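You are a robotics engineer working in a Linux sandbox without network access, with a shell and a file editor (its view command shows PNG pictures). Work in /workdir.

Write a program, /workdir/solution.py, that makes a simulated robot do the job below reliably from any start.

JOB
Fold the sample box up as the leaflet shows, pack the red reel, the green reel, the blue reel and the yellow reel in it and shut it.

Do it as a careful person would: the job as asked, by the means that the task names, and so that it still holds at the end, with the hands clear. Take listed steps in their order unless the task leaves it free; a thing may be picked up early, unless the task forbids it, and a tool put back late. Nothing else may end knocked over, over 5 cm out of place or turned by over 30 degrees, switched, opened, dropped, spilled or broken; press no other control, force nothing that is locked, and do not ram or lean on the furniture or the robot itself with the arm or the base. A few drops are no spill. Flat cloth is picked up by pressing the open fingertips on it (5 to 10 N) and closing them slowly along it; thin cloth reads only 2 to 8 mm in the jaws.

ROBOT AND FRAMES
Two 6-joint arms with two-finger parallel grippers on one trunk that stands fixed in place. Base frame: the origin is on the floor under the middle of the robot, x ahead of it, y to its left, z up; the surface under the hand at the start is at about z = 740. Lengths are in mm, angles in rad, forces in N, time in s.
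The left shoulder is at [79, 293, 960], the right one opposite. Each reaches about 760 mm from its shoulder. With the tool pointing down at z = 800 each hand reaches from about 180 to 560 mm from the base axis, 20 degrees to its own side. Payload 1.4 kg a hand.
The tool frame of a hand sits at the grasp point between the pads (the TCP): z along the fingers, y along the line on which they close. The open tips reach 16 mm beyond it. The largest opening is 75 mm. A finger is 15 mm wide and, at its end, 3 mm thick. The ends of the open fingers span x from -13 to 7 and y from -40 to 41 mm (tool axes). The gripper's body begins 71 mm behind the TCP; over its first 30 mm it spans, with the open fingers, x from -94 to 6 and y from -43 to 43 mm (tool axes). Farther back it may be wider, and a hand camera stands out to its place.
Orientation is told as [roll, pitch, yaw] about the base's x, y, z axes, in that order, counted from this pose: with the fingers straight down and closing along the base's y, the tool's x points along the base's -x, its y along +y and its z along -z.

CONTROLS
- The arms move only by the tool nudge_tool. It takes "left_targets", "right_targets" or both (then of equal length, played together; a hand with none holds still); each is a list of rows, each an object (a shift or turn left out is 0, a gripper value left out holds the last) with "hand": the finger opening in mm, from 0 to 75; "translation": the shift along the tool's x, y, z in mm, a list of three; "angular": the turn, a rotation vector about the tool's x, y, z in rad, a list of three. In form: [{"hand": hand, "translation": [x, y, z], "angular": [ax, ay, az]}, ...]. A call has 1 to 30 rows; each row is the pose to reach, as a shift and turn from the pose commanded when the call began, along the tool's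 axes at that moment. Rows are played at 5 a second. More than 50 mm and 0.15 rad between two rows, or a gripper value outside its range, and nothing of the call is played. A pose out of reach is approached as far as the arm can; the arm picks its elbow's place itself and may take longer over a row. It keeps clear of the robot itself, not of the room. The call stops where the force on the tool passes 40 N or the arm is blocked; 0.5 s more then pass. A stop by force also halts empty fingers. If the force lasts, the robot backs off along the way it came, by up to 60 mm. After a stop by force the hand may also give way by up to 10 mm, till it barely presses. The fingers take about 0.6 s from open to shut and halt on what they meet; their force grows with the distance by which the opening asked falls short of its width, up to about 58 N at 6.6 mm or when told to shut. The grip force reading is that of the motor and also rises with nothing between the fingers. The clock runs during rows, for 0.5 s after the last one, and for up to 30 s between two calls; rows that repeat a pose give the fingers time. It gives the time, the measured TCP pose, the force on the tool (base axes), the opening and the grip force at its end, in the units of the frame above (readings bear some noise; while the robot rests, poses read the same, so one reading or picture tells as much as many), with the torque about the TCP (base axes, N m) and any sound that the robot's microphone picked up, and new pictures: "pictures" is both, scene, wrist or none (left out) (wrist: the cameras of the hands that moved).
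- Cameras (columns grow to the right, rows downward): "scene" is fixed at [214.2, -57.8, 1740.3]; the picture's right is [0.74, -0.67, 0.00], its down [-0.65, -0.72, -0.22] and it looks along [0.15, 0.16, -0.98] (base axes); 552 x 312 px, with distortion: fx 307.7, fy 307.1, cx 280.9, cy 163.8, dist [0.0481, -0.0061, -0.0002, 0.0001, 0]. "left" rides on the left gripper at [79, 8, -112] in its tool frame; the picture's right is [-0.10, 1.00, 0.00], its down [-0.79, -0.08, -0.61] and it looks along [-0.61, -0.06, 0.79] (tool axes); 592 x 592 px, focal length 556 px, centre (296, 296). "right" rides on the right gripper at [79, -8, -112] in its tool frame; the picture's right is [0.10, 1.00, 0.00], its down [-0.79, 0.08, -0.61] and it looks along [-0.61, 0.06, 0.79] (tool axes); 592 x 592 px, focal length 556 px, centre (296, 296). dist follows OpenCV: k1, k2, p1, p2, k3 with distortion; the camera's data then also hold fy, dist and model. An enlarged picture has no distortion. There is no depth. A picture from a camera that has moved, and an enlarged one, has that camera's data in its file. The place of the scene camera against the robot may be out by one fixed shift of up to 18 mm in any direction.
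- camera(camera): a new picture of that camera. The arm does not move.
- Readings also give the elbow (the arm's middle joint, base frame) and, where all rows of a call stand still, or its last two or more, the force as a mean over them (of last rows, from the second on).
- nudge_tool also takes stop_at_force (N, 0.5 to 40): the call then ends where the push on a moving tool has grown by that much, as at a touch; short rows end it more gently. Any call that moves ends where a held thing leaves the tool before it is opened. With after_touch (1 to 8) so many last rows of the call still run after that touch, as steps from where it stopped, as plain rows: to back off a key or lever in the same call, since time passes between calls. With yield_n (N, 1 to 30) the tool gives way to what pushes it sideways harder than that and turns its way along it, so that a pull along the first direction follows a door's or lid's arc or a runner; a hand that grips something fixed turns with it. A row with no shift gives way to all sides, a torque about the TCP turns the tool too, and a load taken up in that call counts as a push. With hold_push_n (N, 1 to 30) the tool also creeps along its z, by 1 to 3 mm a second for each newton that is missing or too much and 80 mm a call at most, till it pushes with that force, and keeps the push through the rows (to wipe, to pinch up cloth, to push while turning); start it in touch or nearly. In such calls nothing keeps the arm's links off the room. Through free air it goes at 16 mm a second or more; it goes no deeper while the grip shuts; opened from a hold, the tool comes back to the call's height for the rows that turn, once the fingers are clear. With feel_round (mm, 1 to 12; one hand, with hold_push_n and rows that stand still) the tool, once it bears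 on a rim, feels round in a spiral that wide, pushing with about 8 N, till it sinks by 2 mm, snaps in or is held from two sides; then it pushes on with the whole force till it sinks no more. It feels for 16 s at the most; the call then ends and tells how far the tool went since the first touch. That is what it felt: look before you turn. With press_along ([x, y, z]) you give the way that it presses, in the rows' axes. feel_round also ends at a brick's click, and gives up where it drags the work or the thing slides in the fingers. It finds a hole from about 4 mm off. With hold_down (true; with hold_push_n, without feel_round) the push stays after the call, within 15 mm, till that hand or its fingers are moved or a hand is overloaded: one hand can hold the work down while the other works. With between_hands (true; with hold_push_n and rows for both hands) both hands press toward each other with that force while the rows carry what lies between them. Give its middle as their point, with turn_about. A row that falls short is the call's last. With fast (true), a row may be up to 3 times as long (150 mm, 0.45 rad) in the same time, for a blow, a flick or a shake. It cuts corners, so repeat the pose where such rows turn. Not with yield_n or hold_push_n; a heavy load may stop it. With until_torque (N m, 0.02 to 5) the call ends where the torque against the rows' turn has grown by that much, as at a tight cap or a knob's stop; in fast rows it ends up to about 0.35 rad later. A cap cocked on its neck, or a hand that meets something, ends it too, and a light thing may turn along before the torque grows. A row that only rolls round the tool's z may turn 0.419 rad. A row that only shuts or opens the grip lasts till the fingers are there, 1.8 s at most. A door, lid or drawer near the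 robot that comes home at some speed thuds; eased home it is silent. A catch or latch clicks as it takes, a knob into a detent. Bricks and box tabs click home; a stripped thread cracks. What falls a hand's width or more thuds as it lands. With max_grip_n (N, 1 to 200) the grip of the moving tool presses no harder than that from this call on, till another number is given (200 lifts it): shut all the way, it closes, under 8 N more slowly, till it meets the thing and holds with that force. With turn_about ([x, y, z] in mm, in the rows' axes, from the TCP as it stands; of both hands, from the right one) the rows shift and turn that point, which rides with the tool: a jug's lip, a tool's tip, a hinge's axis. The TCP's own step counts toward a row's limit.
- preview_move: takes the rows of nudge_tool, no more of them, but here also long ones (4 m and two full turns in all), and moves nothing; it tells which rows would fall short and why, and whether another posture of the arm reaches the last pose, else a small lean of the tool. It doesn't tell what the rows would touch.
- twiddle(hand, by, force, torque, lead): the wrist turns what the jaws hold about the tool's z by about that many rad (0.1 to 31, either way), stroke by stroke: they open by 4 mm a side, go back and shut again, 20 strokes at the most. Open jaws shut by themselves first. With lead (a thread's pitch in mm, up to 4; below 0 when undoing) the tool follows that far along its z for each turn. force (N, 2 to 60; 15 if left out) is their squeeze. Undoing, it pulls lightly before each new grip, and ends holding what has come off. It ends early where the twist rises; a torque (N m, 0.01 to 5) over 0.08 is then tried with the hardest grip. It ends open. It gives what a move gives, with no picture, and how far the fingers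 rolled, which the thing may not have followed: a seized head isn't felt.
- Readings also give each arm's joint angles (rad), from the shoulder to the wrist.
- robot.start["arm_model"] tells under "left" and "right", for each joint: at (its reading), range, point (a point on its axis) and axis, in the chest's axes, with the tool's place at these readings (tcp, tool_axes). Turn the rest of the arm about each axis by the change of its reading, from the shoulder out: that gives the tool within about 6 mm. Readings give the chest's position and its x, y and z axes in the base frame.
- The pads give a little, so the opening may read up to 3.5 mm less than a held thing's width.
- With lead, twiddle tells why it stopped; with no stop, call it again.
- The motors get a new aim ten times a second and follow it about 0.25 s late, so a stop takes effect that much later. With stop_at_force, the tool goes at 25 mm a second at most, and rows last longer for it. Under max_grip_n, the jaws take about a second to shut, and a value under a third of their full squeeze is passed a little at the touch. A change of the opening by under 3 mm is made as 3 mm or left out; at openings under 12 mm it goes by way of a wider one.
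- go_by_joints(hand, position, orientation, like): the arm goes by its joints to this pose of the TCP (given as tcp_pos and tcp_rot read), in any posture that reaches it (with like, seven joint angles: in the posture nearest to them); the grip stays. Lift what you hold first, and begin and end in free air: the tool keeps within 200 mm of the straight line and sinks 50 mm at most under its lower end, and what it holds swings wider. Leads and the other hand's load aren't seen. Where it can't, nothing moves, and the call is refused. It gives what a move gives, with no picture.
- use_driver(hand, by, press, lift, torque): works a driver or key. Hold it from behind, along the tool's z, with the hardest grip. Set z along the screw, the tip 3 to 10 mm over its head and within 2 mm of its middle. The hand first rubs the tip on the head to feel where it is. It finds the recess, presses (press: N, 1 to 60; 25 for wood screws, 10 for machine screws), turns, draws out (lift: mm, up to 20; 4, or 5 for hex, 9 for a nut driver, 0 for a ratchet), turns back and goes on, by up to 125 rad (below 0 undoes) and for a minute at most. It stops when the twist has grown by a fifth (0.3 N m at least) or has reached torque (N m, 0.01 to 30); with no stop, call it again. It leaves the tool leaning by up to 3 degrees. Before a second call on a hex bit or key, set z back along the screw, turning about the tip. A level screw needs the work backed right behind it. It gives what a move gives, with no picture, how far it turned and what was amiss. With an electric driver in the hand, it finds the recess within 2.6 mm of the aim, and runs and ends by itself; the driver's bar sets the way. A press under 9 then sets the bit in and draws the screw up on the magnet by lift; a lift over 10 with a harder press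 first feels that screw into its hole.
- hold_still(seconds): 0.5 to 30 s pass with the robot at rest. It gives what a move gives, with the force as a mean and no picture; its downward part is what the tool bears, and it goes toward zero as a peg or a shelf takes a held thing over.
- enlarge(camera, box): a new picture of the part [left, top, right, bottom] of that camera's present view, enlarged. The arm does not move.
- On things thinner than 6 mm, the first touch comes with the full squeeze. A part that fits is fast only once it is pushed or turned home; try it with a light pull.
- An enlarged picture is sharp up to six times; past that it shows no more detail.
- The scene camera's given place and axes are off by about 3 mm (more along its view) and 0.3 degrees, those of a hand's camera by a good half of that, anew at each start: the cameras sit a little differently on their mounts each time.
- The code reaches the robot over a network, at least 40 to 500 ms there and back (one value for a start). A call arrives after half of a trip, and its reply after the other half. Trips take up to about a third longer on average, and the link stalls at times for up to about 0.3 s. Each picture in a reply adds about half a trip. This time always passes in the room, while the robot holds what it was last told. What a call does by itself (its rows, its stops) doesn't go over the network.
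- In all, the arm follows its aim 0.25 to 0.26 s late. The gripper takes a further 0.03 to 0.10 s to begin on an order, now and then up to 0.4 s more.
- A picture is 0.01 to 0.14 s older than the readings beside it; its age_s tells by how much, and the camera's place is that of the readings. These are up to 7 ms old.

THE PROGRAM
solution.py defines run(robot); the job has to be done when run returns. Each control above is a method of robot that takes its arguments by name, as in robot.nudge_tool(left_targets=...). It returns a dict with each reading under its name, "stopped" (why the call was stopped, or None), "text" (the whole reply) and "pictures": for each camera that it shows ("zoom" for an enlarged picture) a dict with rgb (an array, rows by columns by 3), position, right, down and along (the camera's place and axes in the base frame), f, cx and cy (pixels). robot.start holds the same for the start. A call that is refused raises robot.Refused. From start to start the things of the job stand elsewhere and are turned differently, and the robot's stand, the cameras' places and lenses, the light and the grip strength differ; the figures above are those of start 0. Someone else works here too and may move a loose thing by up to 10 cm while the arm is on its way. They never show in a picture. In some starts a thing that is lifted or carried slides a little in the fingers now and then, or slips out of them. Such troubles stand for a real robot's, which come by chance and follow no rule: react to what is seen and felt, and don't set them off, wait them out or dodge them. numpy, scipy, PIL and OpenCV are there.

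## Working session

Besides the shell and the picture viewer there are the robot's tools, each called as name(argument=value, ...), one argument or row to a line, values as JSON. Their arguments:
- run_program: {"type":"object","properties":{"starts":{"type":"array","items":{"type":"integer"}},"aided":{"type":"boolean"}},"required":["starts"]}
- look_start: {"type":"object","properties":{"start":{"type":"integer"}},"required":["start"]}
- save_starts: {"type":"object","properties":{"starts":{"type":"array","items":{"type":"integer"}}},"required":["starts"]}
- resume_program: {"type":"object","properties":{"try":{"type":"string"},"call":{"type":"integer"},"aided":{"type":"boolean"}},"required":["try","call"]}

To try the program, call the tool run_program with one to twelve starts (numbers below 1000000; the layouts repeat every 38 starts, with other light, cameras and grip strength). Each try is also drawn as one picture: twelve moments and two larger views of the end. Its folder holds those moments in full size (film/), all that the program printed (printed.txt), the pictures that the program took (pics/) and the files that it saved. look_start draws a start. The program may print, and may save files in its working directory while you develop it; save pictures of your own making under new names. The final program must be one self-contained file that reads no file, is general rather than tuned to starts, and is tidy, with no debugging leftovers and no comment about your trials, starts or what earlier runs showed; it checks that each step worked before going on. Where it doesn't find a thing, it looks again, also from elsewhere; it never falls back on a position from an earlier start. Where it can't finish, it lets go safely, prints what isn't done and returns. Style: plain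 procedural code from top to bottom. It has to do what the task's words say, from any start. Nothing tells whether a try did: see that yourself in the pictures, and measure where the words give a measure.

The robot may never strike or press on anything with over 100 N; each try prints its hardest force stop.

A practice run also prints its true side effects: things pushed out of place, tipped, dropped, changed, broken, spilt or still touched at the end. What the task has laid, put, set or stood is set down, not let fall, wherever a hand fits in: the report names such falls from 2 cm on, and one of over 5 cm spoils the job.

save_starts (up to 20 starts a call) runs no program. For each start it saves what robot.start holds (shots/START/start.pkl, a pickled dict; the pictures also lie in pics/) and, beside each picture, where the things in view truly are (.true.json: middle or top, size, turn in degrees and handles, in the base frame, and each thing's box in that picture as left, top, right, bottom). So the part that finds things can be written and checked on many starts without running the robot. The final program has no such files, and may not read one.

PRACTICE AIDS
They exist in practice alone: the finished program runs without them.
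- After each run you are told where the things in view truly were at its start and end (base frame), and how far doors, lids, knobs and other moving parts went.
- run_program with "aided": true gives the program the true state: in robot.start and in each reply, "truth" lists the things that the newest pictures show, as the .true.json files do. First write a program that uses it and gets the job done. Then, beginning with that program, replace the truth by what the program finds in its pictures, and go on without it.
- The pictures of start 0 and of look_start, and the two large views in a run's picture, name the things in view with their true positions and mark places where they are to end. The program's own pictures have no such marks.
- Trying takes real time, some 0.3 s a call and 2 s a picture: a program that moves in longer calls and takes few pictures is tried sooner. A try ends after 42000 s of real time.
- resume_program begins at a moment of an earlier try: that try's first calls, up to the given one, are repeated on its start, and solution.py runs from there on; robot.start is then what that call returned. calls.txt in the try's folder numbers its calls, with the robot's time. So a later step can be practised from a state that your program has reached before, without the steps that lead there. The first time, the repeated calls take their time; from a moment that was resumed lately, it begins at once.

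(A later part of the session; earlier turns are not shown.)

```bash
cd /workdir; cat src/b_eye.py
```

```text
# ---------------------------------------------------------------- the blank

CARD = 2.8


def both_sides(cuts):
    return cuts + [[(u, -v) for u, v in reversed(cut)] for cut in cuts]


# Panel: its parent, the ends of its crease and its cut edges (card on the left hand).
PANELS = {
    'base': (None, [], both_sides([[(-67, 26.3), (-67, 62.7), (-62.1, 62.7), (-62.1, 26.3), (-67, 26.3)]])),
    'front': ('base', [(-71.6, -81.8), (-71.6, 81.8)], both_sides([[(-76, 81.8), (-119, 81.8)]])),
    'top': ('front', [(-119.7, -78.2), (-119.7, 78.2)], both_sides([[(-120, 78.2), (-126, 78.2)]])),
    'inner': ('top', [(-126.4, -78.2), (-126.4, 78.2)],
              both_sides([[(-127, 78.2), (-170.7, 75.3), (-170.7, 61), (-173.9, 59.5), (-173.9, 28.5), (-170.7, 27), (-170.7, 0)]])),
    'back': ('base', [(71.5, 80.8), (71.5, -80.8)], both_sides([[(119, 80.8), (72, 80.8)]])),
    'lid': ('back', [(119.6, 76.9), (119.6, -76.9)], both_sides([[(250.7, 76.8), (244, 76.8)]])),
    'tuck': ('lid', [(250.7, 71.5), (250.7, -71.5)], both_sides([[(290.2, 0), (290.2, 60.3), (251, 71.5)]])),
    'left side': ('base', [(-68.2, 81.5), (68.2, 81.5)], [[(67.7, 128.1), (-67.7, 128.1)]]),
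    'left front ear': ('left side', [(-68.2, 83.9), (-68.2, 126.4)],
                       [[(-68.5, 126.4), (-107, 126.4), (-127, 116.2), (-127, 83.9), (-68.5, 83.9)]]),
    'left back ear': ('left side', [(68.2, 126.4), (68.2, 84.1)],
                      [[(68.5, 84.1), (122.6, 84.1), (122.6, 117), (103.5, 126.4), (68.5, 126.4)]]),
    'left wing': ('lid', [(125, 76.9), (243.5, 76.9)],
                  [[(243.5, 77.5), (229, 115.8), (168.5, 115.8), (155, 108.5), (139.5, 98), (131, 90), (126.5, 83), (125, 77.5)]]),
}
PANELS.update({name.replace('left', 'right'): (parent.replace('left', 'right'), both_sides([crease])[1], both_sides(cuts)[1:])
               for name, (parent, crease, cuts) in PANELS.items() if 'left' in name})


def panel_pose(name, folds):
    """Turn and shift that take a panel's middle plane from the flat blank to its folded place."""
    parent, crease, _ = PANELS[name]
    if parent is None:
        return np.eye(3), UP * CARD / 2
    R, shift = panel_pose(parent, folds)
    hinge, end = np.array([(*point, 0) for point in crease])
    fold = turn(np.sign(end - hinge), np.radians(folds.get(name, 0)))
    return R @ fold, shift + R @ (hinge - fold @ hinge)


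def lies_flat(name, folds):
    return name is None or abs(folds.get(name, 0)) < 3 and lies_flat(PANELS[name][0], folds)


def hangs_on(name, creases):
    return name is not None and (name in creases or hangs_on(PANELS[name][0], creases))


def panel_shape(name):
    """The convex outline of a panel in the flat blank."""
    creases = [crease for other, (parent, crease, _) in PANELS.items() if name in (other, parent)]
    return cv2.convexHull(np.float32(sum(creases + PANELS[name][2], [])))[:, 0]


def flat_edges(cuts, step=3):
    """Points along edges on the upper face of the flat blank, and the edges' outward normals."""
    points, along = [], []
    for cut in cuts:
        for a, b in zip(cut, cut[1:]):
            a, b = np.array([*a, CARD]), np.array([*b, CARD])
            length = np.linalg.norm(b - a)
            n = max(1, int(length / step))
            points += [a + (b - a) * (i + .5) / n for i in range(n)]
            along += [(b - a) / length] * n
    return np.array(points), np.cross(along, UP)


def placed(points, box):
    return points @ turn(UP, box[2]).T + [box[0], box[1], TABLE]


# ---------------------------------------------------------------- pictures

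REDNESS = np.float32([1, -1.45, .45])                        # of log colours; tells card from wood in any light


def shoot(hand):
    """A hand camera's picture, with what is needed to tell where it was taken from."""
    view = dict(call('camera', camera=hand)['pictures'][hand], hand=hand, q=joints_unflexed(hand), jaw=opening(hand))
    p, R, _ = forward(now.arms[hand], joints_read(hand))
    axes = Rotation.from_matrix(np.column_stack([view['right'], view['down'], view['along']])).as_matrix()
    view['mount'] = R.T @ (view['position'] - p), R.T @ axes
    return view


def camera_pose(view, error=None):
    arm = now.arms[view['hand']]
    error = arm.error if error is None else error
    p, R = true_pose(arm, view['q'] + error[:6], error)
    return p + R @ (view['mount'][0] + error[12:15]), R @ matrix(error[15:18]) @ view['mount'][1]


def project(view, pose, points):
    d = (points - pose[0]) @ pose[1]
    return view['f'] * d[..., :2] / np.maximum(d[..., 2:], 1) + [view['cx'] - .5, view['cy'] - .5]


def past_fingers(view):
    """The mask of what a hand camera sees past its own gripper."""
    mask, gap = np.ones(np.shape(view['rgb'])[:2], np.uint8), view['jaw'] / 2
    parts = [[(x, s * y, z) for xs, ys, z in (((7, -8), (gap, gap + 3), 16), ((7, -80), (gap, gap + 27), -60)) for x in xs for y in ys]
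             for s in (1, -1)] + [[(x, y, z) for x in (7, -94) for y in (-65, 65) for z in (-62, -100)]]
    for part in parts:
        cv2.fillConvexPoly(mask, cv2.convexHull(project(view, view['mount'], np.array(part)).round().astype(np.int32)), 0)
    return cv2.erode(mask, np.ones((9, 9)))


def edge_maps(view, blur):
    """Slopes of brightness and of hue, where the picture shows card or table top, and that mask."""
    rgb = np.asarray(view['rgb']).astype(np.float32)
    bright = np.log(cv2.GaussianBlur(rgb, (0, 0), blur) + 8)[..., 1]
    hue = np.log(cv2.GaussianBlur(rgb, (0, 0), max(blur, 1.5)) + 8) @ REDNESS
    r, g, b = cv2.split(cv2.GaussianBlur(rgb, (0, 0), 1))
    warm = ((r > 1.15 * b) & (g > 25) & (r > .98 * g)).astype(np.uint8)
    warm = cv2.morphologyEx(warm, cv2.MORPH_CLOSE, cv2.getStructuringElement(cv2.MORPH_ELLIPSE, (19, 19)))
    warm = cv2.erode(warm * past_fingers(view), np.ones((7, 7)), borderValue=0).astype(np.float32)
    slopes = [cv2.Sobel(image, cv2.CV_32F, dx, 1 - dx) * gain / 8 * warm
              for image, gain in ((bright, blur / .03), (hue, max(blur, 1.5) / .012)) for dx in (1, 0)]
    return np.stack(slopes, -1), warm


def pixel_edges(view, pose, points, normals):
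    """Edge points in the picture, and their outward normals there."""
    pixels = project(view, pose, points)
    along = project(view, pose, points + np.cross(UP, normals)) - pixels
    across = np.stack([along[:, 1], -along[:, 0]], -1) / (np.linalg.norm(along, axis=1, keepdims=True) + 1e-9)
    return pixels, across * np.sign(((project(view, pose, points + normals) - pixels) * across).sum(1))[:, None]


def edge_score(slopes, across):
    bright = -(slopes[..., 0] * across[..., 0] + slopes[..., 1] * across[..., 1])
    hue = -(slopes[..., 2] * across[..., 0] + slopes[..., 3] * across[..., 1])
    return bright / (1 + np.abs(bright) / 2) + .6 * hue / (1 + np.abs(hue))


def sample(image, pixels):
    return cv2.remap(image, pixels[..., 0].astype(np.float32), pixels[..., 1].astype(np.float32), cv2.INTER_LINEAR)


# ---------------------------------------------------------------- calibration

BOX_SPREAD = np.array([15, 15, .05])
# Where a left hand's camera studies the blank from: u, v, z, heading, lean and sideways roll.
STUDY = [(-10, 30, 120, 0, 0, 0), (0, 130, 110, -1.5, 0, 0), (120, 110, 80, -1.5, .2, 0), (60, -20, 70, 0, .2, -.55),
         (10, 90, 70, -.3, .1, .45), (20, -30, 110, .7, .1, 0), (30, 120, 100, -2.2, .1, 0)]


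def nudged(pose, change):
    return pose[0] + change[:3], pose[1] @ matrix(change[3:])


def coarse_match(view, pose, points, normals, span):
    """The camera pose, turned so that the blank's outline falls best on the picture's edges."""
    slopes, _ = edge_maps(view, 2.5)
    height, width = slopes.shape[:2]
    dx, dy = (grid.reshape(-1, 1) for grid in np.meshgrid(*[np.arange(-span, span + 1, 3)] * 2))
    best = -np.inf, pose
    for roll in np.radians(np.arange(-6, 6.1, 1.5)):
        rolled = nudged(pose, np.array([0, 0, 0, 0, 0, roll]))
        pixels, across = pixel_edges(view, rolled, points[::2], normals[::2])
        x, y = ((pixels - [view['cx'], view['cy']]) / view['f']).T.clip(-1, 1)
        columns = (pixels[:, 0] + dx * (1 + x * x) + dy * x * y + .5).clip(0, width - 1).astype(int)
        rows = (pixels[:, 1] + dy * (1 + y * y) + dx * x * y + .5).clip(0, height - 1).astype(int)
        scores = edge_score(slopes[rows, columns], across).sum(1)
        k = scores.argmax()
        if scores[k] > best[0]:
            best = scores[k], nudged(rolled, np.array([0, 0, 0, dy[k, 0], -dx[k, 0], 0]) / view['f'])
    return best[1]


def match_outline(view, span):
    """Pairs the flat blank's edge points with edges in the picture; None if too few of them agree."""
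    outline, normals = flat_edges(cut for *_, cuts in PANELS.values() for cut in cuts)
    points, normals = placed(outline, now.box), normals @ turn(UP, now.box[2]).T
    start = coarse_match(view, camera_pose(view), points, normals, span)
    change, spread = np.zeros(6), np.array([10, 10, 10, .05, .05, .05])
    maps = {blur: edge_maps(view, blur) for blur in (1, 2)}
    for reach in 14, 10, 7, 5, 3, 2.5:
        slopes, warm = maps[2 if reach > 6 else 1]
        pixels, across = pixel_edges(view, nudged(start, change), points, normals)
        offsets = np.arange(-reach, reach + .01, .5)
        scores = edge_score(sample(slopes, pixels[:, None] + offsets[:, None] * across[:, None]), across[:, None])
        k = (scores * (1 - .3 * (offsets / reach) ** 2)).argmax(1)
        strength, seen = scores.max(1).clip(0, 1), sample(warm, pixels[:, None])[:, 0] > .9
        use = seen & (strength > .35) & (k > 0) & (k < len(offsets) - 1)
        if use.sum() < 30:
            return None
        match = SimpleNamespace(view=view, points=outline[use], across=across[use], weight=strength[use],
                                pixels=(pixels + offsets[k, None] * across)[use])
        change = least_squares(lambda c: np.r_[misfit(match, nudged(start, c), now.box), c / spread], change,
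                               loss='soft_l1' if reach > 6 else 'cauchy', f_scale=reach / 4, x_scale=spread).x
    agree = (np.abs(misfit(match, nudged(start, change), now.box) / match.weight) < 1.5).sum()
    return match if agree > 50 and agree > .6 * seen.sum() else None


def misfit(match, pose, box):
    pixels = project(match.view, pose, placed(match.points, box))
    return ((pixels - match.pixels) * match.across).sum(1) * match.weight


def set_error(arm, error):
    arm.q, arm.error = arm.q + error[:6] - arm.error[:6], error
    arm.goal = way(*true_pose(arm, arm.q), jaw=arm.goal['jaw'])


def fit_errors(matches, box):
    """Fits both arms' errors and the blank's place to all the pictures of the blank; tells by how many pixels each misses."""
    spread = np.r_[ERROR_SPREAD, ERROR_SPREAD, BOX_SPREAD]

    def residuals(x):
        errors = {'left': x[:18], 'right': x[18:36]}
        return np.concatenate([misfit(m, camera_pose(m.view, errors[m.view['hand']]), box + x[36:]) for m in matches] + [x / spread * 3])

    def loss(z):
        soft = np.arange(len(z)) < len(z) - len(spread)
        root = np.where(soft, np.sqrt(1 + z), 1)
        return np.array([np.where(soft, 2 * (root - 1), z), 1 / root, np.where(soft, -.5 / root ** 3, 0)])

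    start = np.r_[now.arms['left'].error, now.arms['right'].error, now.box - box]
    x = least_squares(residuals, start, loss=loss, f_scale=1.5, x_scale=spread, ftol=1e-4).x
    now.box = box + x[36:]
    set_error(now.arms['left'], x[:18])
    set_error(now.arms['right'], x[18:36])
    return [float(np.median(np.abs(misfit(m, camera_pose(m.view), now.box) / m.weight))) for m in matches]


def calibrate(least):
    """Looks at the flat blank from at least so many sides with each hand and fits the arms' errors to that."""
    matches, box = [], now.box
    for hand in HANDS:
        s, own = SIDE[hand], []
        for u, v, z, heading, lean, roll in STUDY:
            ways = (way(in_box(u - back, s * v, z), with_box(turn(X, s * roll) @ facing(s * heading, lean + back / 300)), jaw=75)
                    for back in (0, 40, 80))
            w = next((w for w in ways if in_reach(hand, w, .07)), None)
            if w:
                move(settle=2, **{hand: travel(hand, w, 800)})
                match = match_outline(shoot(hand), 60 if own else 120)
                if match:
                    own.append(match)
                    misses = fit_errors(matches + own, box)
        park(hand)
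        if len(own) < least or max(misses) > 3.5:
            for arm in now.arms.values():
                set_error(arm, np.zeros(18))
            raise Trouble('the pictures of the blank do not agree')
        matches += own


# ---------------------------------------------------------------- finding the box

ANGLES = np.arange(0, 116)


def panels_without(creases):
    """The panels that can be seen and do not hang on the named creases."""
    hidden = ['inner', 'left front ear', 'right front ear'] * ('inner' in now.folds)
    return [name for name in PANELS if not hangs_on(name, [*creases, *hidden]) and not (hidden and name == 'base')]


def in_sight(points, eye, folds):
    """Which points of the box frame no panel hides from the eye."""
    free = points[:, 2] > -1
    for name in PANELS:
        R, shift = panel_pose(name, folds)
        start, ray = (points - shift) @ R, (eye - points) @ R
        share = -start[:, 2] / np.where(np.abs(ray[:, 2]) < 1e-6, 1e-6, ray[:, 2])
        hit, shape = (start + share[:, None] * ray)[:, None, :2], panel_shape(name)
        side, to = np.roll(shape, -1, 0) - shape, hit - shape
        inside = (side[:, 0] * to[..., 1] - side[:, 1] * to[..., 0] > 0).all(1)
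        free &= ~(inside & (share > .02) & (share < 1) & (np.abs(start[:, 2]) > CARD / 2))
    return free


def seen_edges(view, names, folds, creased=()):
    """The panels' cut edges and some creases, as far as a view should show them: points, directions and whether they lie on the table."""
    parts = []
    for name in names:
        (R, shift), flat = panel_pose(name, folds), lies_flat(name, folds)
        points, normals = flat_edges(PANELS[name][2] + [PANELS[name][1]] * (name in creased))
        points[:, 2] = CARD / 2 * flat
        parts.append(np.column_stack([points @ R.T + shift, np.cross(UP, normals) @ R.T, np.full(len(points), flat)]))
    edges = np.concatenate(parts)
    eye = (view['pose'][0] - in_box(0, 0, 0)) @ turn(UP, now.box[2])
    return edges[in_sight(edges[:, :3], eye, folds)]


def study(hand):
    """A hand camera's picture with its maps of edges, one coarse and one fine."""
    view = shoot(hand)
    view['pose'], view['maps'] = camera_pose(view), []
    slopes, warm = edge_maps(view, 1)
    gx, gy = slopes[..., 0::2], slopes[..., 1::2]
    for blur in 3, 1.2:
        bands = [cv2.GaussianBlur(product.sum(2), (0, 0), blur + 2) for product in (gx * gx, 2 * gx * gy, gy * gy)]
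        view['maps'].append((edge_maps(view, blur)[0], np.dstack(bands + [warm])))
    return view


def likeness(view, level, edges, box):
    """For each edge point how well the picture bears it out, from -1 to 1; 0 where it cannot tell."""
    start, end = (project(view, view['pose'], placed(edges[:, :3] + edges[:, 3:6] * k, box)) for k in (0, 1))
    along = end - start
    length = np.linalg.norm(along, axis=1)
    x, y = -along[:, 1] / (length + 1e-9), along[:, 0] / (length + 1e-9)
    slopes, bands = (sample(image, start[:, None])[:, 0] for image in view['maps'][level])
    band = np.sqrt((bands[:, 0] * x * x + bands[:, 1] * x * y + bands[:, 2] * y * y).clip(0))
    score = np.where(edges[:, 6], edge_score(slopes, np.stack([x, y], -1)) / 1.6, band / (band + 1.2))
    return (score.clip(-.2, 1) - .3) * (bands[:, 3] > .9) * (length / 2).clip(0, 1)


def place_box(view, names, reach=27):
    """Fits the box's place to the edges of the named panels; tells whether they were found."""
    edges, spread = seen_edges(view, names, now.folds), np.array([reach, reach, reach / 150])
    middle = edges[:, :2].mean(0)

    def moved(change):
        heading = now.box[2] + change[2]
        return np.r_[(in_box(*middle, 0) - turn(UP, heading) @ [*middle, 0])[:2] + change[:2], heading]

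    def cost(share, level):
        return 2 * share @ share - likeness(view, level, edges, moved(share * spread)).sum()

    grid = np.stack(np.meshgrid(*[np.linspace(-1, 1, 2 * int(reach / n) + 1) for n in (2.2, 2.2, 3.3)]), -1).reshape(-1, 3)
    share = min(grid, key=lambda share: cost(share, 0))
    for level in 0, 1:
        simplex = share + np.r_[np.zeros((1, 3)), np.eye(3) / reach]
        share = minimize(cost, share, (level,), 'Nelder-Mead', options=dict(initial_simplex=simplex, xatol=.005, fatol=.01)).x
    scores = likeness(view, 1, edges, moved(share * spread))
    for telling in np.abs(edges[:, 3]) < .8, np.abs(edges[:, 4]) < .8:
        if (scores[telling] > 0).sum() < max(10, .55 * (scores[telling] != 0).sum()):
            return False
    now.box = view['box'] = moved(share * spread)
    return True


def support(views, names, angles, creased=(), slack=(0,)):
    """How well the pictures bear out the named panels' edges with some creases at these angles.

    Edges that overlap count once.  In each picture the box may be off its fitted place by any of the shifts in `slack`.
    """
    total = 0
    for view in views:
        edges = seen_edges(view, names, {**now.folds, **angles}, creased) * [1, 1, 1, 1, 1, 1, 0]
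        pixels = project(view, view['pose'], placed(edges[:, :3], view['box']))
        crowd = np.exp(-cdist(pixels, pixels, 'sqeuclidean') / 18).sum(1)
        total += max((likeness(view, 1, edges, view['box'] + shift) / crowd).sum() for shift in slack)
    return total


def read_creases(views, creases):
    """Sets the creases to the angles that fit the pictures best; tells whether all of them were found."""
    for i, name in enumerate(creases):
        names = panels_without([crease for crease in creases[i + 1:] if hangs_on(crease, [name])])
        scores = np.array([support(views, names, {name: angle}) for angle in ANGLES])
        best = np.argmax(scores - .03 * np.abs(ANGLES - now.folds.get(name, 0)))
        if scores[best] < np.median(scores) + 3:
            return False
        now.folds[name] = float(ANGLES[best])
    return True


def card_map(view, xs, ys):
    """The table as the scene camera sees it, x along the rows: by how much each spot is redder than those round it."""
    axes = np.array([view['right'], view['down'], view['along']])
    d = (np.stack(np.meshgrid(xs, ys, TABLE + CARD, indexing='ij'), -1)[:, :, 0] - view['position']) @ axes.T
    flat = d[..., :2] / d[..., 2:]
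    square, (k1, k2) = (flat ** 2).sum(2, keepdims=True), view.get('dist', (0, 0))[:2]
    pixels = flat * (1 + k1 * square + k2 * square ** 2) * view['f'] + [view['cx'] - .5, view['cy'] - .5]
    rgb = cv2.GaussianBlur(sample(np.float32(view['rgb']), pixels), (0, 0), 1)
    r, g, b = cv2.split(rgb)
    warm = cv2.erode(np.float32((r > 1.2 * b) & (r > g) & (g > 25) & (r < 250)), np.ones((3, 3)))
    hue = np.log(rgb + 8) @ REDNESS
    around = cv2.GaussianBlur(hue * warm, (0, 0), 12) / (cv2.GaussianBlur(warm, (0, 0), 12) + 1e-6)
    return np.clip((hue - around) / .015, -1, 1) * warm


def silhouette(eye, heading, step, half):
    """The outline of the box on the table, seen from the eye: positive just inside and negative just outside."""
    mask = np.zeros((2 * half + 1, 2 * half + 1), np.float32)
    for name in PANELS:
        R, shift = panel_pose(name, now.folds)
        rays = (panel_shape(name) @ R[:, :2].T + shift) @ turn(UP, heading).T - eye
        shadow = (eye + rays * (CARD - eye[2]) / rays[:, 2:])[:, 1::-1]
        cv2.fillConvexPoly(mask, np.int32(np.round(shadow / step + half)), 1)
    mask = cv2.morphologyEx(mask, cv2.MORPH_CLOSE, np.ones((3, 3)))
    return mask - cv2.GaussianBlur(mask, (0, 0), 6)


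def locate():
    """Finds the box to within a few centimetres with the scene camera."""
    view, step, half = call('camera', camera='scene')['pictures']['scene'], 2.5, 130
    xs, ys = np.arange(180 - half * step, 580 + half * step, step), np.arange(-220 - half * step, 220 + half * step, step)
    card, found = card_map(view, xs, ys), []
    for heading in np.radians(np.arange(-60, 60, 1.5)):
        model = silhouette(view['position'] - [380, 0, TABLE], heading, step, half)
        _, score, _, (column, row) = cv2.minMaxLoc(cv2.matchTemplate(card, model, cv2.TM_CCORR))
        found.append((score, xs[row + half], ys[column + half], heading))
    now.box = np.array(max(found)[1:])


def look_at(hand, point, distance, heading=0, lean=0):
    """Aims a hand's camera at a point, leaning no more than asked unless the arm needs it."""
    ways = [way(point, facing(heading, lean + more), (-35, 0, distance), jaw=75) for more in np.arange(0, .8, .05)]
    with suppress(OutOfReach):
        move(settle=2, **{hand: travel(hand, next((w for w in ways if in_reach(hand, w, .08)), ways[-1]), 850)})


def survey(hand, look, *creases, read=None):
    """Updates the box's place and the angles of the named creases; a look is a point (u, v), a distance, a heading and a lean."""
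    u, v, distance, heading, *lean = look
    views = []
    for swing, farther in (.45, 0), (-.45, 0), (0, 25), (None, 25), (.3, 50), (-.3, 50):
        if swing is None and not views:
            park(hand)
            locate()
        look_at(hand, in_box(u, v, 0), distance + farther, now.box[2] + heading - SIDE[hand] * (swing or 0), *lean)
        view = study(hand)
        if place_box(view, panels_without(creases)):
            views = [earlier for earlier in views if np.linalg.norm((earlier['box'] - now.box) * [1, 1, 100]) < 6] + [view]
            if len(views) > 1 and (read or read_creases)(views, creases):
                now.box = np.mean([view['box'] for view in views], axis=0)
                return views
    raise Trouble('the box is not as it should be')
```

```bash
cd /workdir; cat src/c_steps.py src/d_job.py
```

```text
# ---------------------------------------------------------------- holding and moving the box

TIP = (4, 0, 16)
OVERVIEW = (-5, 0, 135, 0)
TRAY = np.array([200, 160])
ROOM = 14                                                    # to be left round a tray


def on_panel(name, folds, at, fingers, spine, tip=(0, 0, 16), push=(0, 0, 0), jaw=None):
    """A waypoint told in the flat blank's axes and carried along by a folded panel.

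    The fingers point along `fingers`, and their straight backs look as nearly as they can along `spine`.
    """
    R, shift = panel_pose(name, {**now.folds, **folds})
    z = np.array(fingers) / np.linalg.norm(fingers)
    y = np.cross(z, spine) / np.linalg.norm(np.cross(z, spine))
    return way(in_box(*(R @ at + shift)), with_box(R @ np.column_stack([np.cross(y, z), y, z])), tip, with_box(R @ push), jaw)


def landing(w, push):
    """Waypoints that touch down gently and then press."""
    return [raised(w, 6), dict(w, rows=3), dict(w, push=-UP * push)]


def hold_down(hand, u, v, push=14, jaw=40, lean=.5):
    """Presses the box on the table with two open fingertips, leaning away from the other hand."""
    w = way(in_box(u, v, 2), with_box(facing(-1.4 * SIDE[hand], lean)), TIP, jaw=jaw)
    move(**{hand: travel(hand, raised(w, 58), 840)})
    move(step=12, **{hand: landing(w, push)})


def on_side(angle, u, h=14, jaw=0, lean=0):
    """The left hand's fingers on both faces of the left side wall, their tips h above its crease."""
    return on_panel('left side', {'left side': angle}, (u, 81.5 + h, 0), (np.sin(lean), -np.cos(lean), 0), -X, jaw=jaw)


def take_side(u, h=14, lean=0):
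    angle = now.folds['left side']
    move(left=travel('left', on_side(angle, u, 75, 30, lean)))
    move(step=15, left=on_side(angle, u, h, 30, lean))
    if not 1 < grip('left', on_side(angle, u, h, 0, lean), 200) < 7:
        raise Trouble('the side wall is not between the fingers')


def let_side_go(u):
    angle = (now.folds['left side'] + 90) / 2
    move(left=[on_side(90, u), on_side(angle, u, 14, 30), on_side(angle, u, 75, 30)])


def shift_box(goal, u=-20):
    """Slides the box to a place by its left side wall, giving the trays a wide berth."""
    x, y, _ = now.box
    take_side(u)
    move(step=10, left=on_side(90, u))
    for now.box in np.array([(x, goal[1], 0) if abs(goal[1]) > abs(y) else (goal[0], y, 0), goal], float):
        move(step=10, settle=2, left=on_side(90, u))
    let_side_go(u)


def slide_blank(hand, goal):
    """Slides and turns the blank under two fingertips that press on it near its middle."""
    def at(z):
        return way(in_box(74, SIDE[hand] * (60 if now.folds.get(hand + ' side', 0) > 5 else 105), z), with_box(facing(-SIDE[hand] * np.pi / 2, .25)), TIP, jaw=75)

    start, swing = at(2), goal[2] - now.box[2]
    move(**{hand: travel(hand, at(30), 830)})
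    move(step=8, **{hand: landing(start, 16)})
    now.box = np.array(goal, float)
    end = dict(at(2), axes=turn(UP, np.clip(swing / 2, -.07, .07)) @ at(2)['axes'])      # the fingertips slip as they turn
    shift = end['at'] - start['at']
    drag = shift / max(np.linalg.norm(shift), 10) * 6 - UP * 16
    move(step=8, **{hand: [dict(start, push=drag), dict(end, push=drag, rows=12)]})
    work(hand, [end] * 2, most=22, down=16)
    move(**{hand: stay(hand, (0, 0, 0))})
    lift_off(hand)


def find_tray(hand):
    """The middle and the axes of the tray on a hand's side, told from the pair of reels that stands in it."""
    spots = search(hand, *[colour for colour in REELS if REELS[colour][1] == hand])
    park(hand)
    along = np.subtract(*spots) / np.linalg.norm(np.subtract(*spots))
    return np.mean(spots, axis=0), np.array([along, [-along[1], along[0]]])


def leeway(boxes, place):
    """For each of some places of the box, how much room the trays would leave round it and round the finger that works there."""
    points = [(*spot, 0) for spot in place[3:]]
    for name, (_, crease, cuts) in PANELS.items():
        R, shift = panel_pose(name, now.folds)
        points += [point for point in flat_edges([crease, *cuts], 6)[0] * [1, 1, 0] @ R.T + shift if point[2] < 20]
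    points = np.array([placed(np.array(points), box)[:, :2] for box in boxes])
    gaps = [(np.abs((points - middle) @ axes.T) - TRAY / 2).max(2).min(1) for middle, axes in now.trays]
    return np.min([np.full(len(boxes), ROOM), *gaps], axis=0)


def berth(place):
    """Where the box is to lie for a place: as near to the middle line as the trays allow."""
    nearest, best, farthest = place[:3]
    boxes = np.array([(x, y, 0.0) for x in (best - 18, best, best + 18) if nearest + 6 <= x <= farthest - 6 for y in range(-84, 85, 3)])
    return boxes[np.argmax(10 * leeway(boxes, place) - np.abs(boxes[:, 1]) - np.abs(boxes[:, 0] - best) / 2)]


def is_at(place):
    """Whether the box lies straight, clear of the trays and hardly farther out than its berth."""
    (x, y, heading), goal = now.box, berth(place)
    room, best = leeway([now.box, goal], place)
    if not place[0] <= x <= place[2] or room < best - 7:
        return False
    if now.folds.get('left side', 0) < 60:
        return abs(y) < min(abs(goal[1]) + 30, 100) and abs(heading) < .12
    return max(abs(y), abs(y + 250 * heading)) < abs(goal[1]) + 14 and abs(heading) < .045


def get_ready(hand, place, look, *creases):
    """Surveys the box and brings it to a place unless it is there.

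    A place is the nearest, the best and the farthest x, and any spots (u, v) that must be free for a finger.
    """
    for _ in range(6):
        near = abs(now.box[0] - place[1]) < 45 and abs(now.box[1]) < 110 and abs(now.box[2]) < .2
        views = survey(hand, look, *creases) if near else survey(hand, OVERVIEW)
        if is_at(place):
            if near:
                return views
        elif now.folds.get('left side', 0) < 60:
            slide_blank(hand, berth(place))
        else:
            park(*{hand} - {'left'})
            shift_box(berth(place))
            park(*{'left'} - {hand})
    raise Trouble('the box does not stay in its place')


MIDDLE = (325, 350, 378)


def lay_out():
    """Finds the blank and the trays, slides the blank to the middle and calibrates the arms on it."""
    park(*HANDS)
    locate()
    now.first_x = now.first_x or now.box[0]
    calibrate(2)
    now.trays = [find_tray(hand) for hand in HANDS]
    hand = 'left' if now.box[2] > 0 else 'right'
    get_ready(hand, (*MIDDLE, *outside(side_flap('left'))), OVERVIEW)
    park(hand)
    calibrate(4)


# ---------------------------------------------------------------- side walls, wings and tuck

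def flap(name, hand, hinge, inward, length, heading, leans, rolls=(-.15, -.48)):
    """A flap and how a hand gets at it: a point of its crease, the way in from there, and the leans to break and to fold it."""
    inward = np.array([*inward, 0.0])
    return SimpleNamespace(name=name, hand=hand, hinge=np.array([*hinge, CARD]), inward=inward, length=length, rolls=rolls,
                           axes=[facing(heading, lean) for lean in leans], sense=np.sign(facing(heading)[:, 1] @ inward))


def side_flap(hand):
    return flap(hand + ' side', hand, (22, 81.5 * SIDE[hand]), (0, -SIDE[hand]), 46.6, 0, (.2, .2))


def outside(f):
    """The corners of the room that a finger needs outside a flap's edge."""
    return [(f.hinge - f.inward * (f.length + 17) + np.cross(UP, f.inward) * aside)[:2] for aside in (-14, 0, 14)]


def astride(f, finger, across, z, roll, gap, push=0, jaw=None, rows=None):
    """The open hand astride a crease, with its inner (1) or outer (-1) fingertip or their middle (0)
    so far inside the crease and over the card, rolled inwards."""
    return way(in_box(*(f.hinge + f.inward * across + UP * z)), with_box(turn(np.cross(UP, f.inward), roll) @ f.axes[0]),
               (4, finger * f.sense * (gap / 2 + 1.5), 16), push * (.18 * (jaw == 0) * with_box(f.inward) - UP), gap if jaw is None else jaw, rows)


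def break_crease(f, hand):
    """One fingertip holds the blank down while the other takes the flap by its edge and lifts it."""
    out = -f.length - 8
    move(**{hand: travel(hand, astride(f, 0, -10, 70, 0, 74), 840)})
    move(options=dict(max_grip_n=19), **{hand: astride(f, -1, out, 10, -.05, 74)})
    move(step=6, **{hand: [astride(f, -1, out, -CARD - .5, -.05, 74), astride(f, -1, out, -CARD, -.05, 74, 3),
                           astride(f, 0, out + 38.5, -1.4, -.026, 74, 14)]})
    now.arms[hand].goal['jaw'] = 0
    push = 30 * bearable(hand, astride(f, 0, out + 42, -1.4, -.026, 74, 30, 0))
    move(**{hand: astride(f, 0, out + 42, -1.4, -.026, 74, push, 0, 4)})
    inside, ways = opening(hand) + 1.5 - f.length, []
    for angle in np.radians([*range(0, 52, 3), 53, 53]):
        y, z = inside + f.length * np.cos(angle), f.length * np.sin(angle) - 1.4
        roll, gap = np.arctan2(z, y) + .01, np.hypot(y, z) - 1.5
        ways.append(astride(f, 1, inside, 0, roll, gap, push, 0, 1))
    move(**{hand: ways + [astride(f, 1, inside, 0, roll, gap, push, rows=1), astride(f, 1, inside, 0, roll, gap, rows=4)]})
    move(**{hand: [astride(f, 1, inside, 8, roll, 75), astride(f, 0, -10, 60, 0, 74)]})
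    now.folds[f.name] = 22


def sweep(f, upto):
    """The outer finger's pad takes the raised flap by its edge and carries it over, then its tip presses it down."""
    hand, holder, start, gap = f.hand, OTHER[f.hand], now.folds[f.name], 32

    def pad(across, z, roll):
        axes = with_box(turn(np.cross(UP, f.inward), roll) @ f.axes[1])
        return way(in_box(*(f.hinge + f.inward * across + UP * (z - CARD / 2))), axes, (4, -f.sense * gap / 2, 16), jaw=gap)

    def on_arc(degrees):
        a, roll = np.radians(degrees), np.interp(degrees, [70, 135], f.rolls)
        out, normal = np.array([-np.cos(a), np.sin(a)]), np.array([np.sin(a), np.cos(a)])
        depth = np.interp(degrees, [50, 85], [min(f.length * np.sin(np.radians(start)) - 4, 12), 11])
        along = out if a > np.pi / 2 + roll else np.array([np.sin(roll), np.cos(roll)])
        return pad(*(out * f.length - normal * CARD / 2 - along * depth), roll)

    first, inward = on_arc(start), with_box(f.inward)
    clear = dict(first, at=first['at'] - inward * 9)
    move(step=12, **{hand: [raised(clear, 40), clear, first, dict(first, push=inward * 3)]})
    work(hand, [on_arc(a) for a in np.arange(start + 3, 70, 6)], holder, 8, least=inward * 4)
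    work(hand, [on_arc(a) for a in np.r_[np.arange(max(start + 3, 72), upto, 6), upto, upto]], holder, 8)
    ease_off(hand, [on_arc(a) for a in np.arange(upto, 55, -8)] + [pad(-f.length * .6, f.length + 25, f.rolls[0])], holder)
    now.folds[f.name] = .59 * upto - 6


def raise_flap(f, place, look, hold, uptos, least):
    """Breaks a flap's crease and folds it so far over that it springs back to no less than an angle."""
    hand, other = f.hand, OTHER[f.hand]
    for _ in range(9):
        get_ready(hand, (*place, *outside(f)), look, f.name)
        if now.folds[f.name] >= least:
            return park(hand)
        if now.folds[f.name] >= 13:
            move(**{hand: travel(hand, astride(f, 0, -10, 70, 0, 74), 840)})
            hold_down(other, *hold)
            sweep(f, uptos[int(now.folds[f.name] > 40)])
            lift_off(other)
            park(other)
        elif in_reach(hand, astride(f, 1, 68 - f.length, 0, .55, 63), .3):
            break_crease(f, hand)
        else:
            park(hand)
            break_crease(f, other)
            park(other)
    raise Trouble(f'the {f.name} does not stay up')


def raise_side(hand):
    s = SIDE[hand]
    raise_flap(side_flap(hand), MIDDLE, (-20, 55 * s, 135, 0), (12, -42 * s), (160, 166), 82)


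def raise_tuck():
    f = flap('tuck', 'left', (250.7, 40), (-1, 0), 39.5, -np.pi / 2, (.3, .65), (-.1, -.1))
    raise_flap(f, (228, 255, 262), (225, 50, 110, -np.pi / 2), (140, -50, 14, 40, .7), (124, 132), 60)


def raise_wing(hand):
    s = SIDE[hand]
    f = flap(hand + ' wing', hand, (190, 76.9 * s), (0, -s), 39, 0, (.45, .2))
    raise_flap(f, (230, 260, 285), (160, 80 * s, 90, 0), (175, -38 * s), (170, 178), 87)


# ---------------------------------------------------------------- the ears

def ear(hand, end):
    """The name of an ear; end is -1 in front and 1 behind."""
    return f"{hand} {'front' if end < 0 else 'back'} ear"


def break_ear(hand, end):
    """Pinches an ear and turns it about its crease."""
    s, name = SIDE[hand], ear(hand, end)
    upto, radius = (66, 46) if end < 0 else (60, 41)

    def at(angle, jaw, h=26):
        return on_panel(name, {name: angle}, (end * (68.2 + radius), s * (81.5 + h), 0), (0, -s, 0), -X, jaw=jaw)

    first = now.folds[name]
    while upto > 45 and not in_reach(hand, at(upto, 0)):
        upto -= 2
    move(**{hand: travel(hand, at(first, 36, 75))})
    move(step=15, **{hand: at(first, 36)})
    grip(hand, at(first, 0), 16)
    move(**{hand: [at(a, 0) for a in np.linspace(first, upto, int((upto - first) / 6))]})
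    rest = upto * .53
    move(**{hand: [at(a, 0) for a in np.linspace(upto, rest + 15, 6)] + [at(rest + 5, 30), at(rest, 30, 80)]})
    now.folds[name] = upto * .47


def squeeze_ear(hand, end):
    """One finger backs the side wall while the other sweeps the ear round towards it."""
    s, name, radius = SIDE[hand], ear(hand, end), 38
    edge, farthest = (7, 30) if end > 0 else (-19, 20)

    def at(angle, force=0, h=26, clear=0):
        a = np.radians(angle)
        inner = np.sin(a) * min(radius, farthest / max(np.cos(a), .1)) - np.interp(angle, [50, 90, 120], [10, 0, -1.5])
        gap = max(inner + 2 + clear, 15 if angle < 90 else 0)
        beyond = min(radius * np.cos(a), farthest) + 1.5 * np.sin(a)
        point = end * (68.2 + beyond), s * (81.5 + h), inner + np.interp(angle, [90, 130], [0, 4])
        push = force * np.array([-end * np.sin(a) ** .5, 0, max(0, np.cos(a))])
        return on_panel(hand + ' side', {}, point, (0, -s, 0), -X, (edge, -s * gap / 2, 16), push, gap)

    start = now.folds[name] - 18
    move(**{hand: travel(hand, at(start, 0, 75, 10))})
    move(step=15, **{hand: [at(start, 0, 26, 10)] + [at(a, 1.3, 26, np.interp(a, [110, 135], [10, 0])) for a in np.linspace(start, 165, 20)]})
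    grip(hand, at(175), 12)
    move(**{hand: [at(a) for a in np.linspace(168, 78, 24)] + [at(75, 0, 80, 6)]})
    now.folds[name] = 94


def fold_ears(hand):
    s, other = SIDE[hand], OTHER[hand]
    for attempt in range(4):
        get_ready(hand, MIDDLE, (-45, 55 * s, 160, 0), hand + ' side', ear(hand, -1), ear(hand, 1))
        ends = [end for end in (-1, 1) if now.folds[ear(hand, end)] < 80]
        if not ends or attempt == 3:
            break
        park(hand)
        hold_down(other, -5, -42 * s, 12)
        for end in ends:
            if now.folds[ear(hand, end)] < 18:
                break_ear(hand, end)
            squeeze_ear(hand, end)
        lift_off(other)
        park(other)
    park(hand)
    if ends:
        raise Trouble(f'the {ear(hand, ends[0])} does not stay in')


# ---------------------------------------------------------------- the job

JOB = [('lay the blank ready', lay_out),
       ('fold the left side up', raise_side, 'left'),
       ('fold the right side up', raise_side, 'right'),
       ('fold the left ears in', fold_ears, 'left'),
       ('fold the right ears in', fold_ears, 'right'),
       ('roll the front wall over', close_front),
       ('fold the tuck up', raise_tuck),
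       ('fold the left wing up', raise_wing, 'left'),
       ('fold the right wing up', raise_wing, 'right'),
       ('crease the back wall', raise_lid),
       *[(f'pack the {colour} reel', pack, colour) for colour in REELS],
       ('shut the lid', shut_lid)]


def attempt(what, step, *arguments):
    """Does a step, letting go and starting it over after any trouble; tells whether it is done."""
    for _ in range(3):
        try:
            step(*arguments)
            return True
        except Trouble as trouble:
            print(f'Trying to {what}: {trouble}.')
        try:
            let_go()
        except Trouble as trouble:
            print(f'Letting go: {trouble}.')
    return False


def run(robot):
    set_up(robot)
    for done, task in enumerate(JOB):
        if not attempt(*task):
            print('Not done:', ', '.join(what for what, *_ in JOB[done:]) + '.')
            return
    print('The box is folded, packed and shut.')
```

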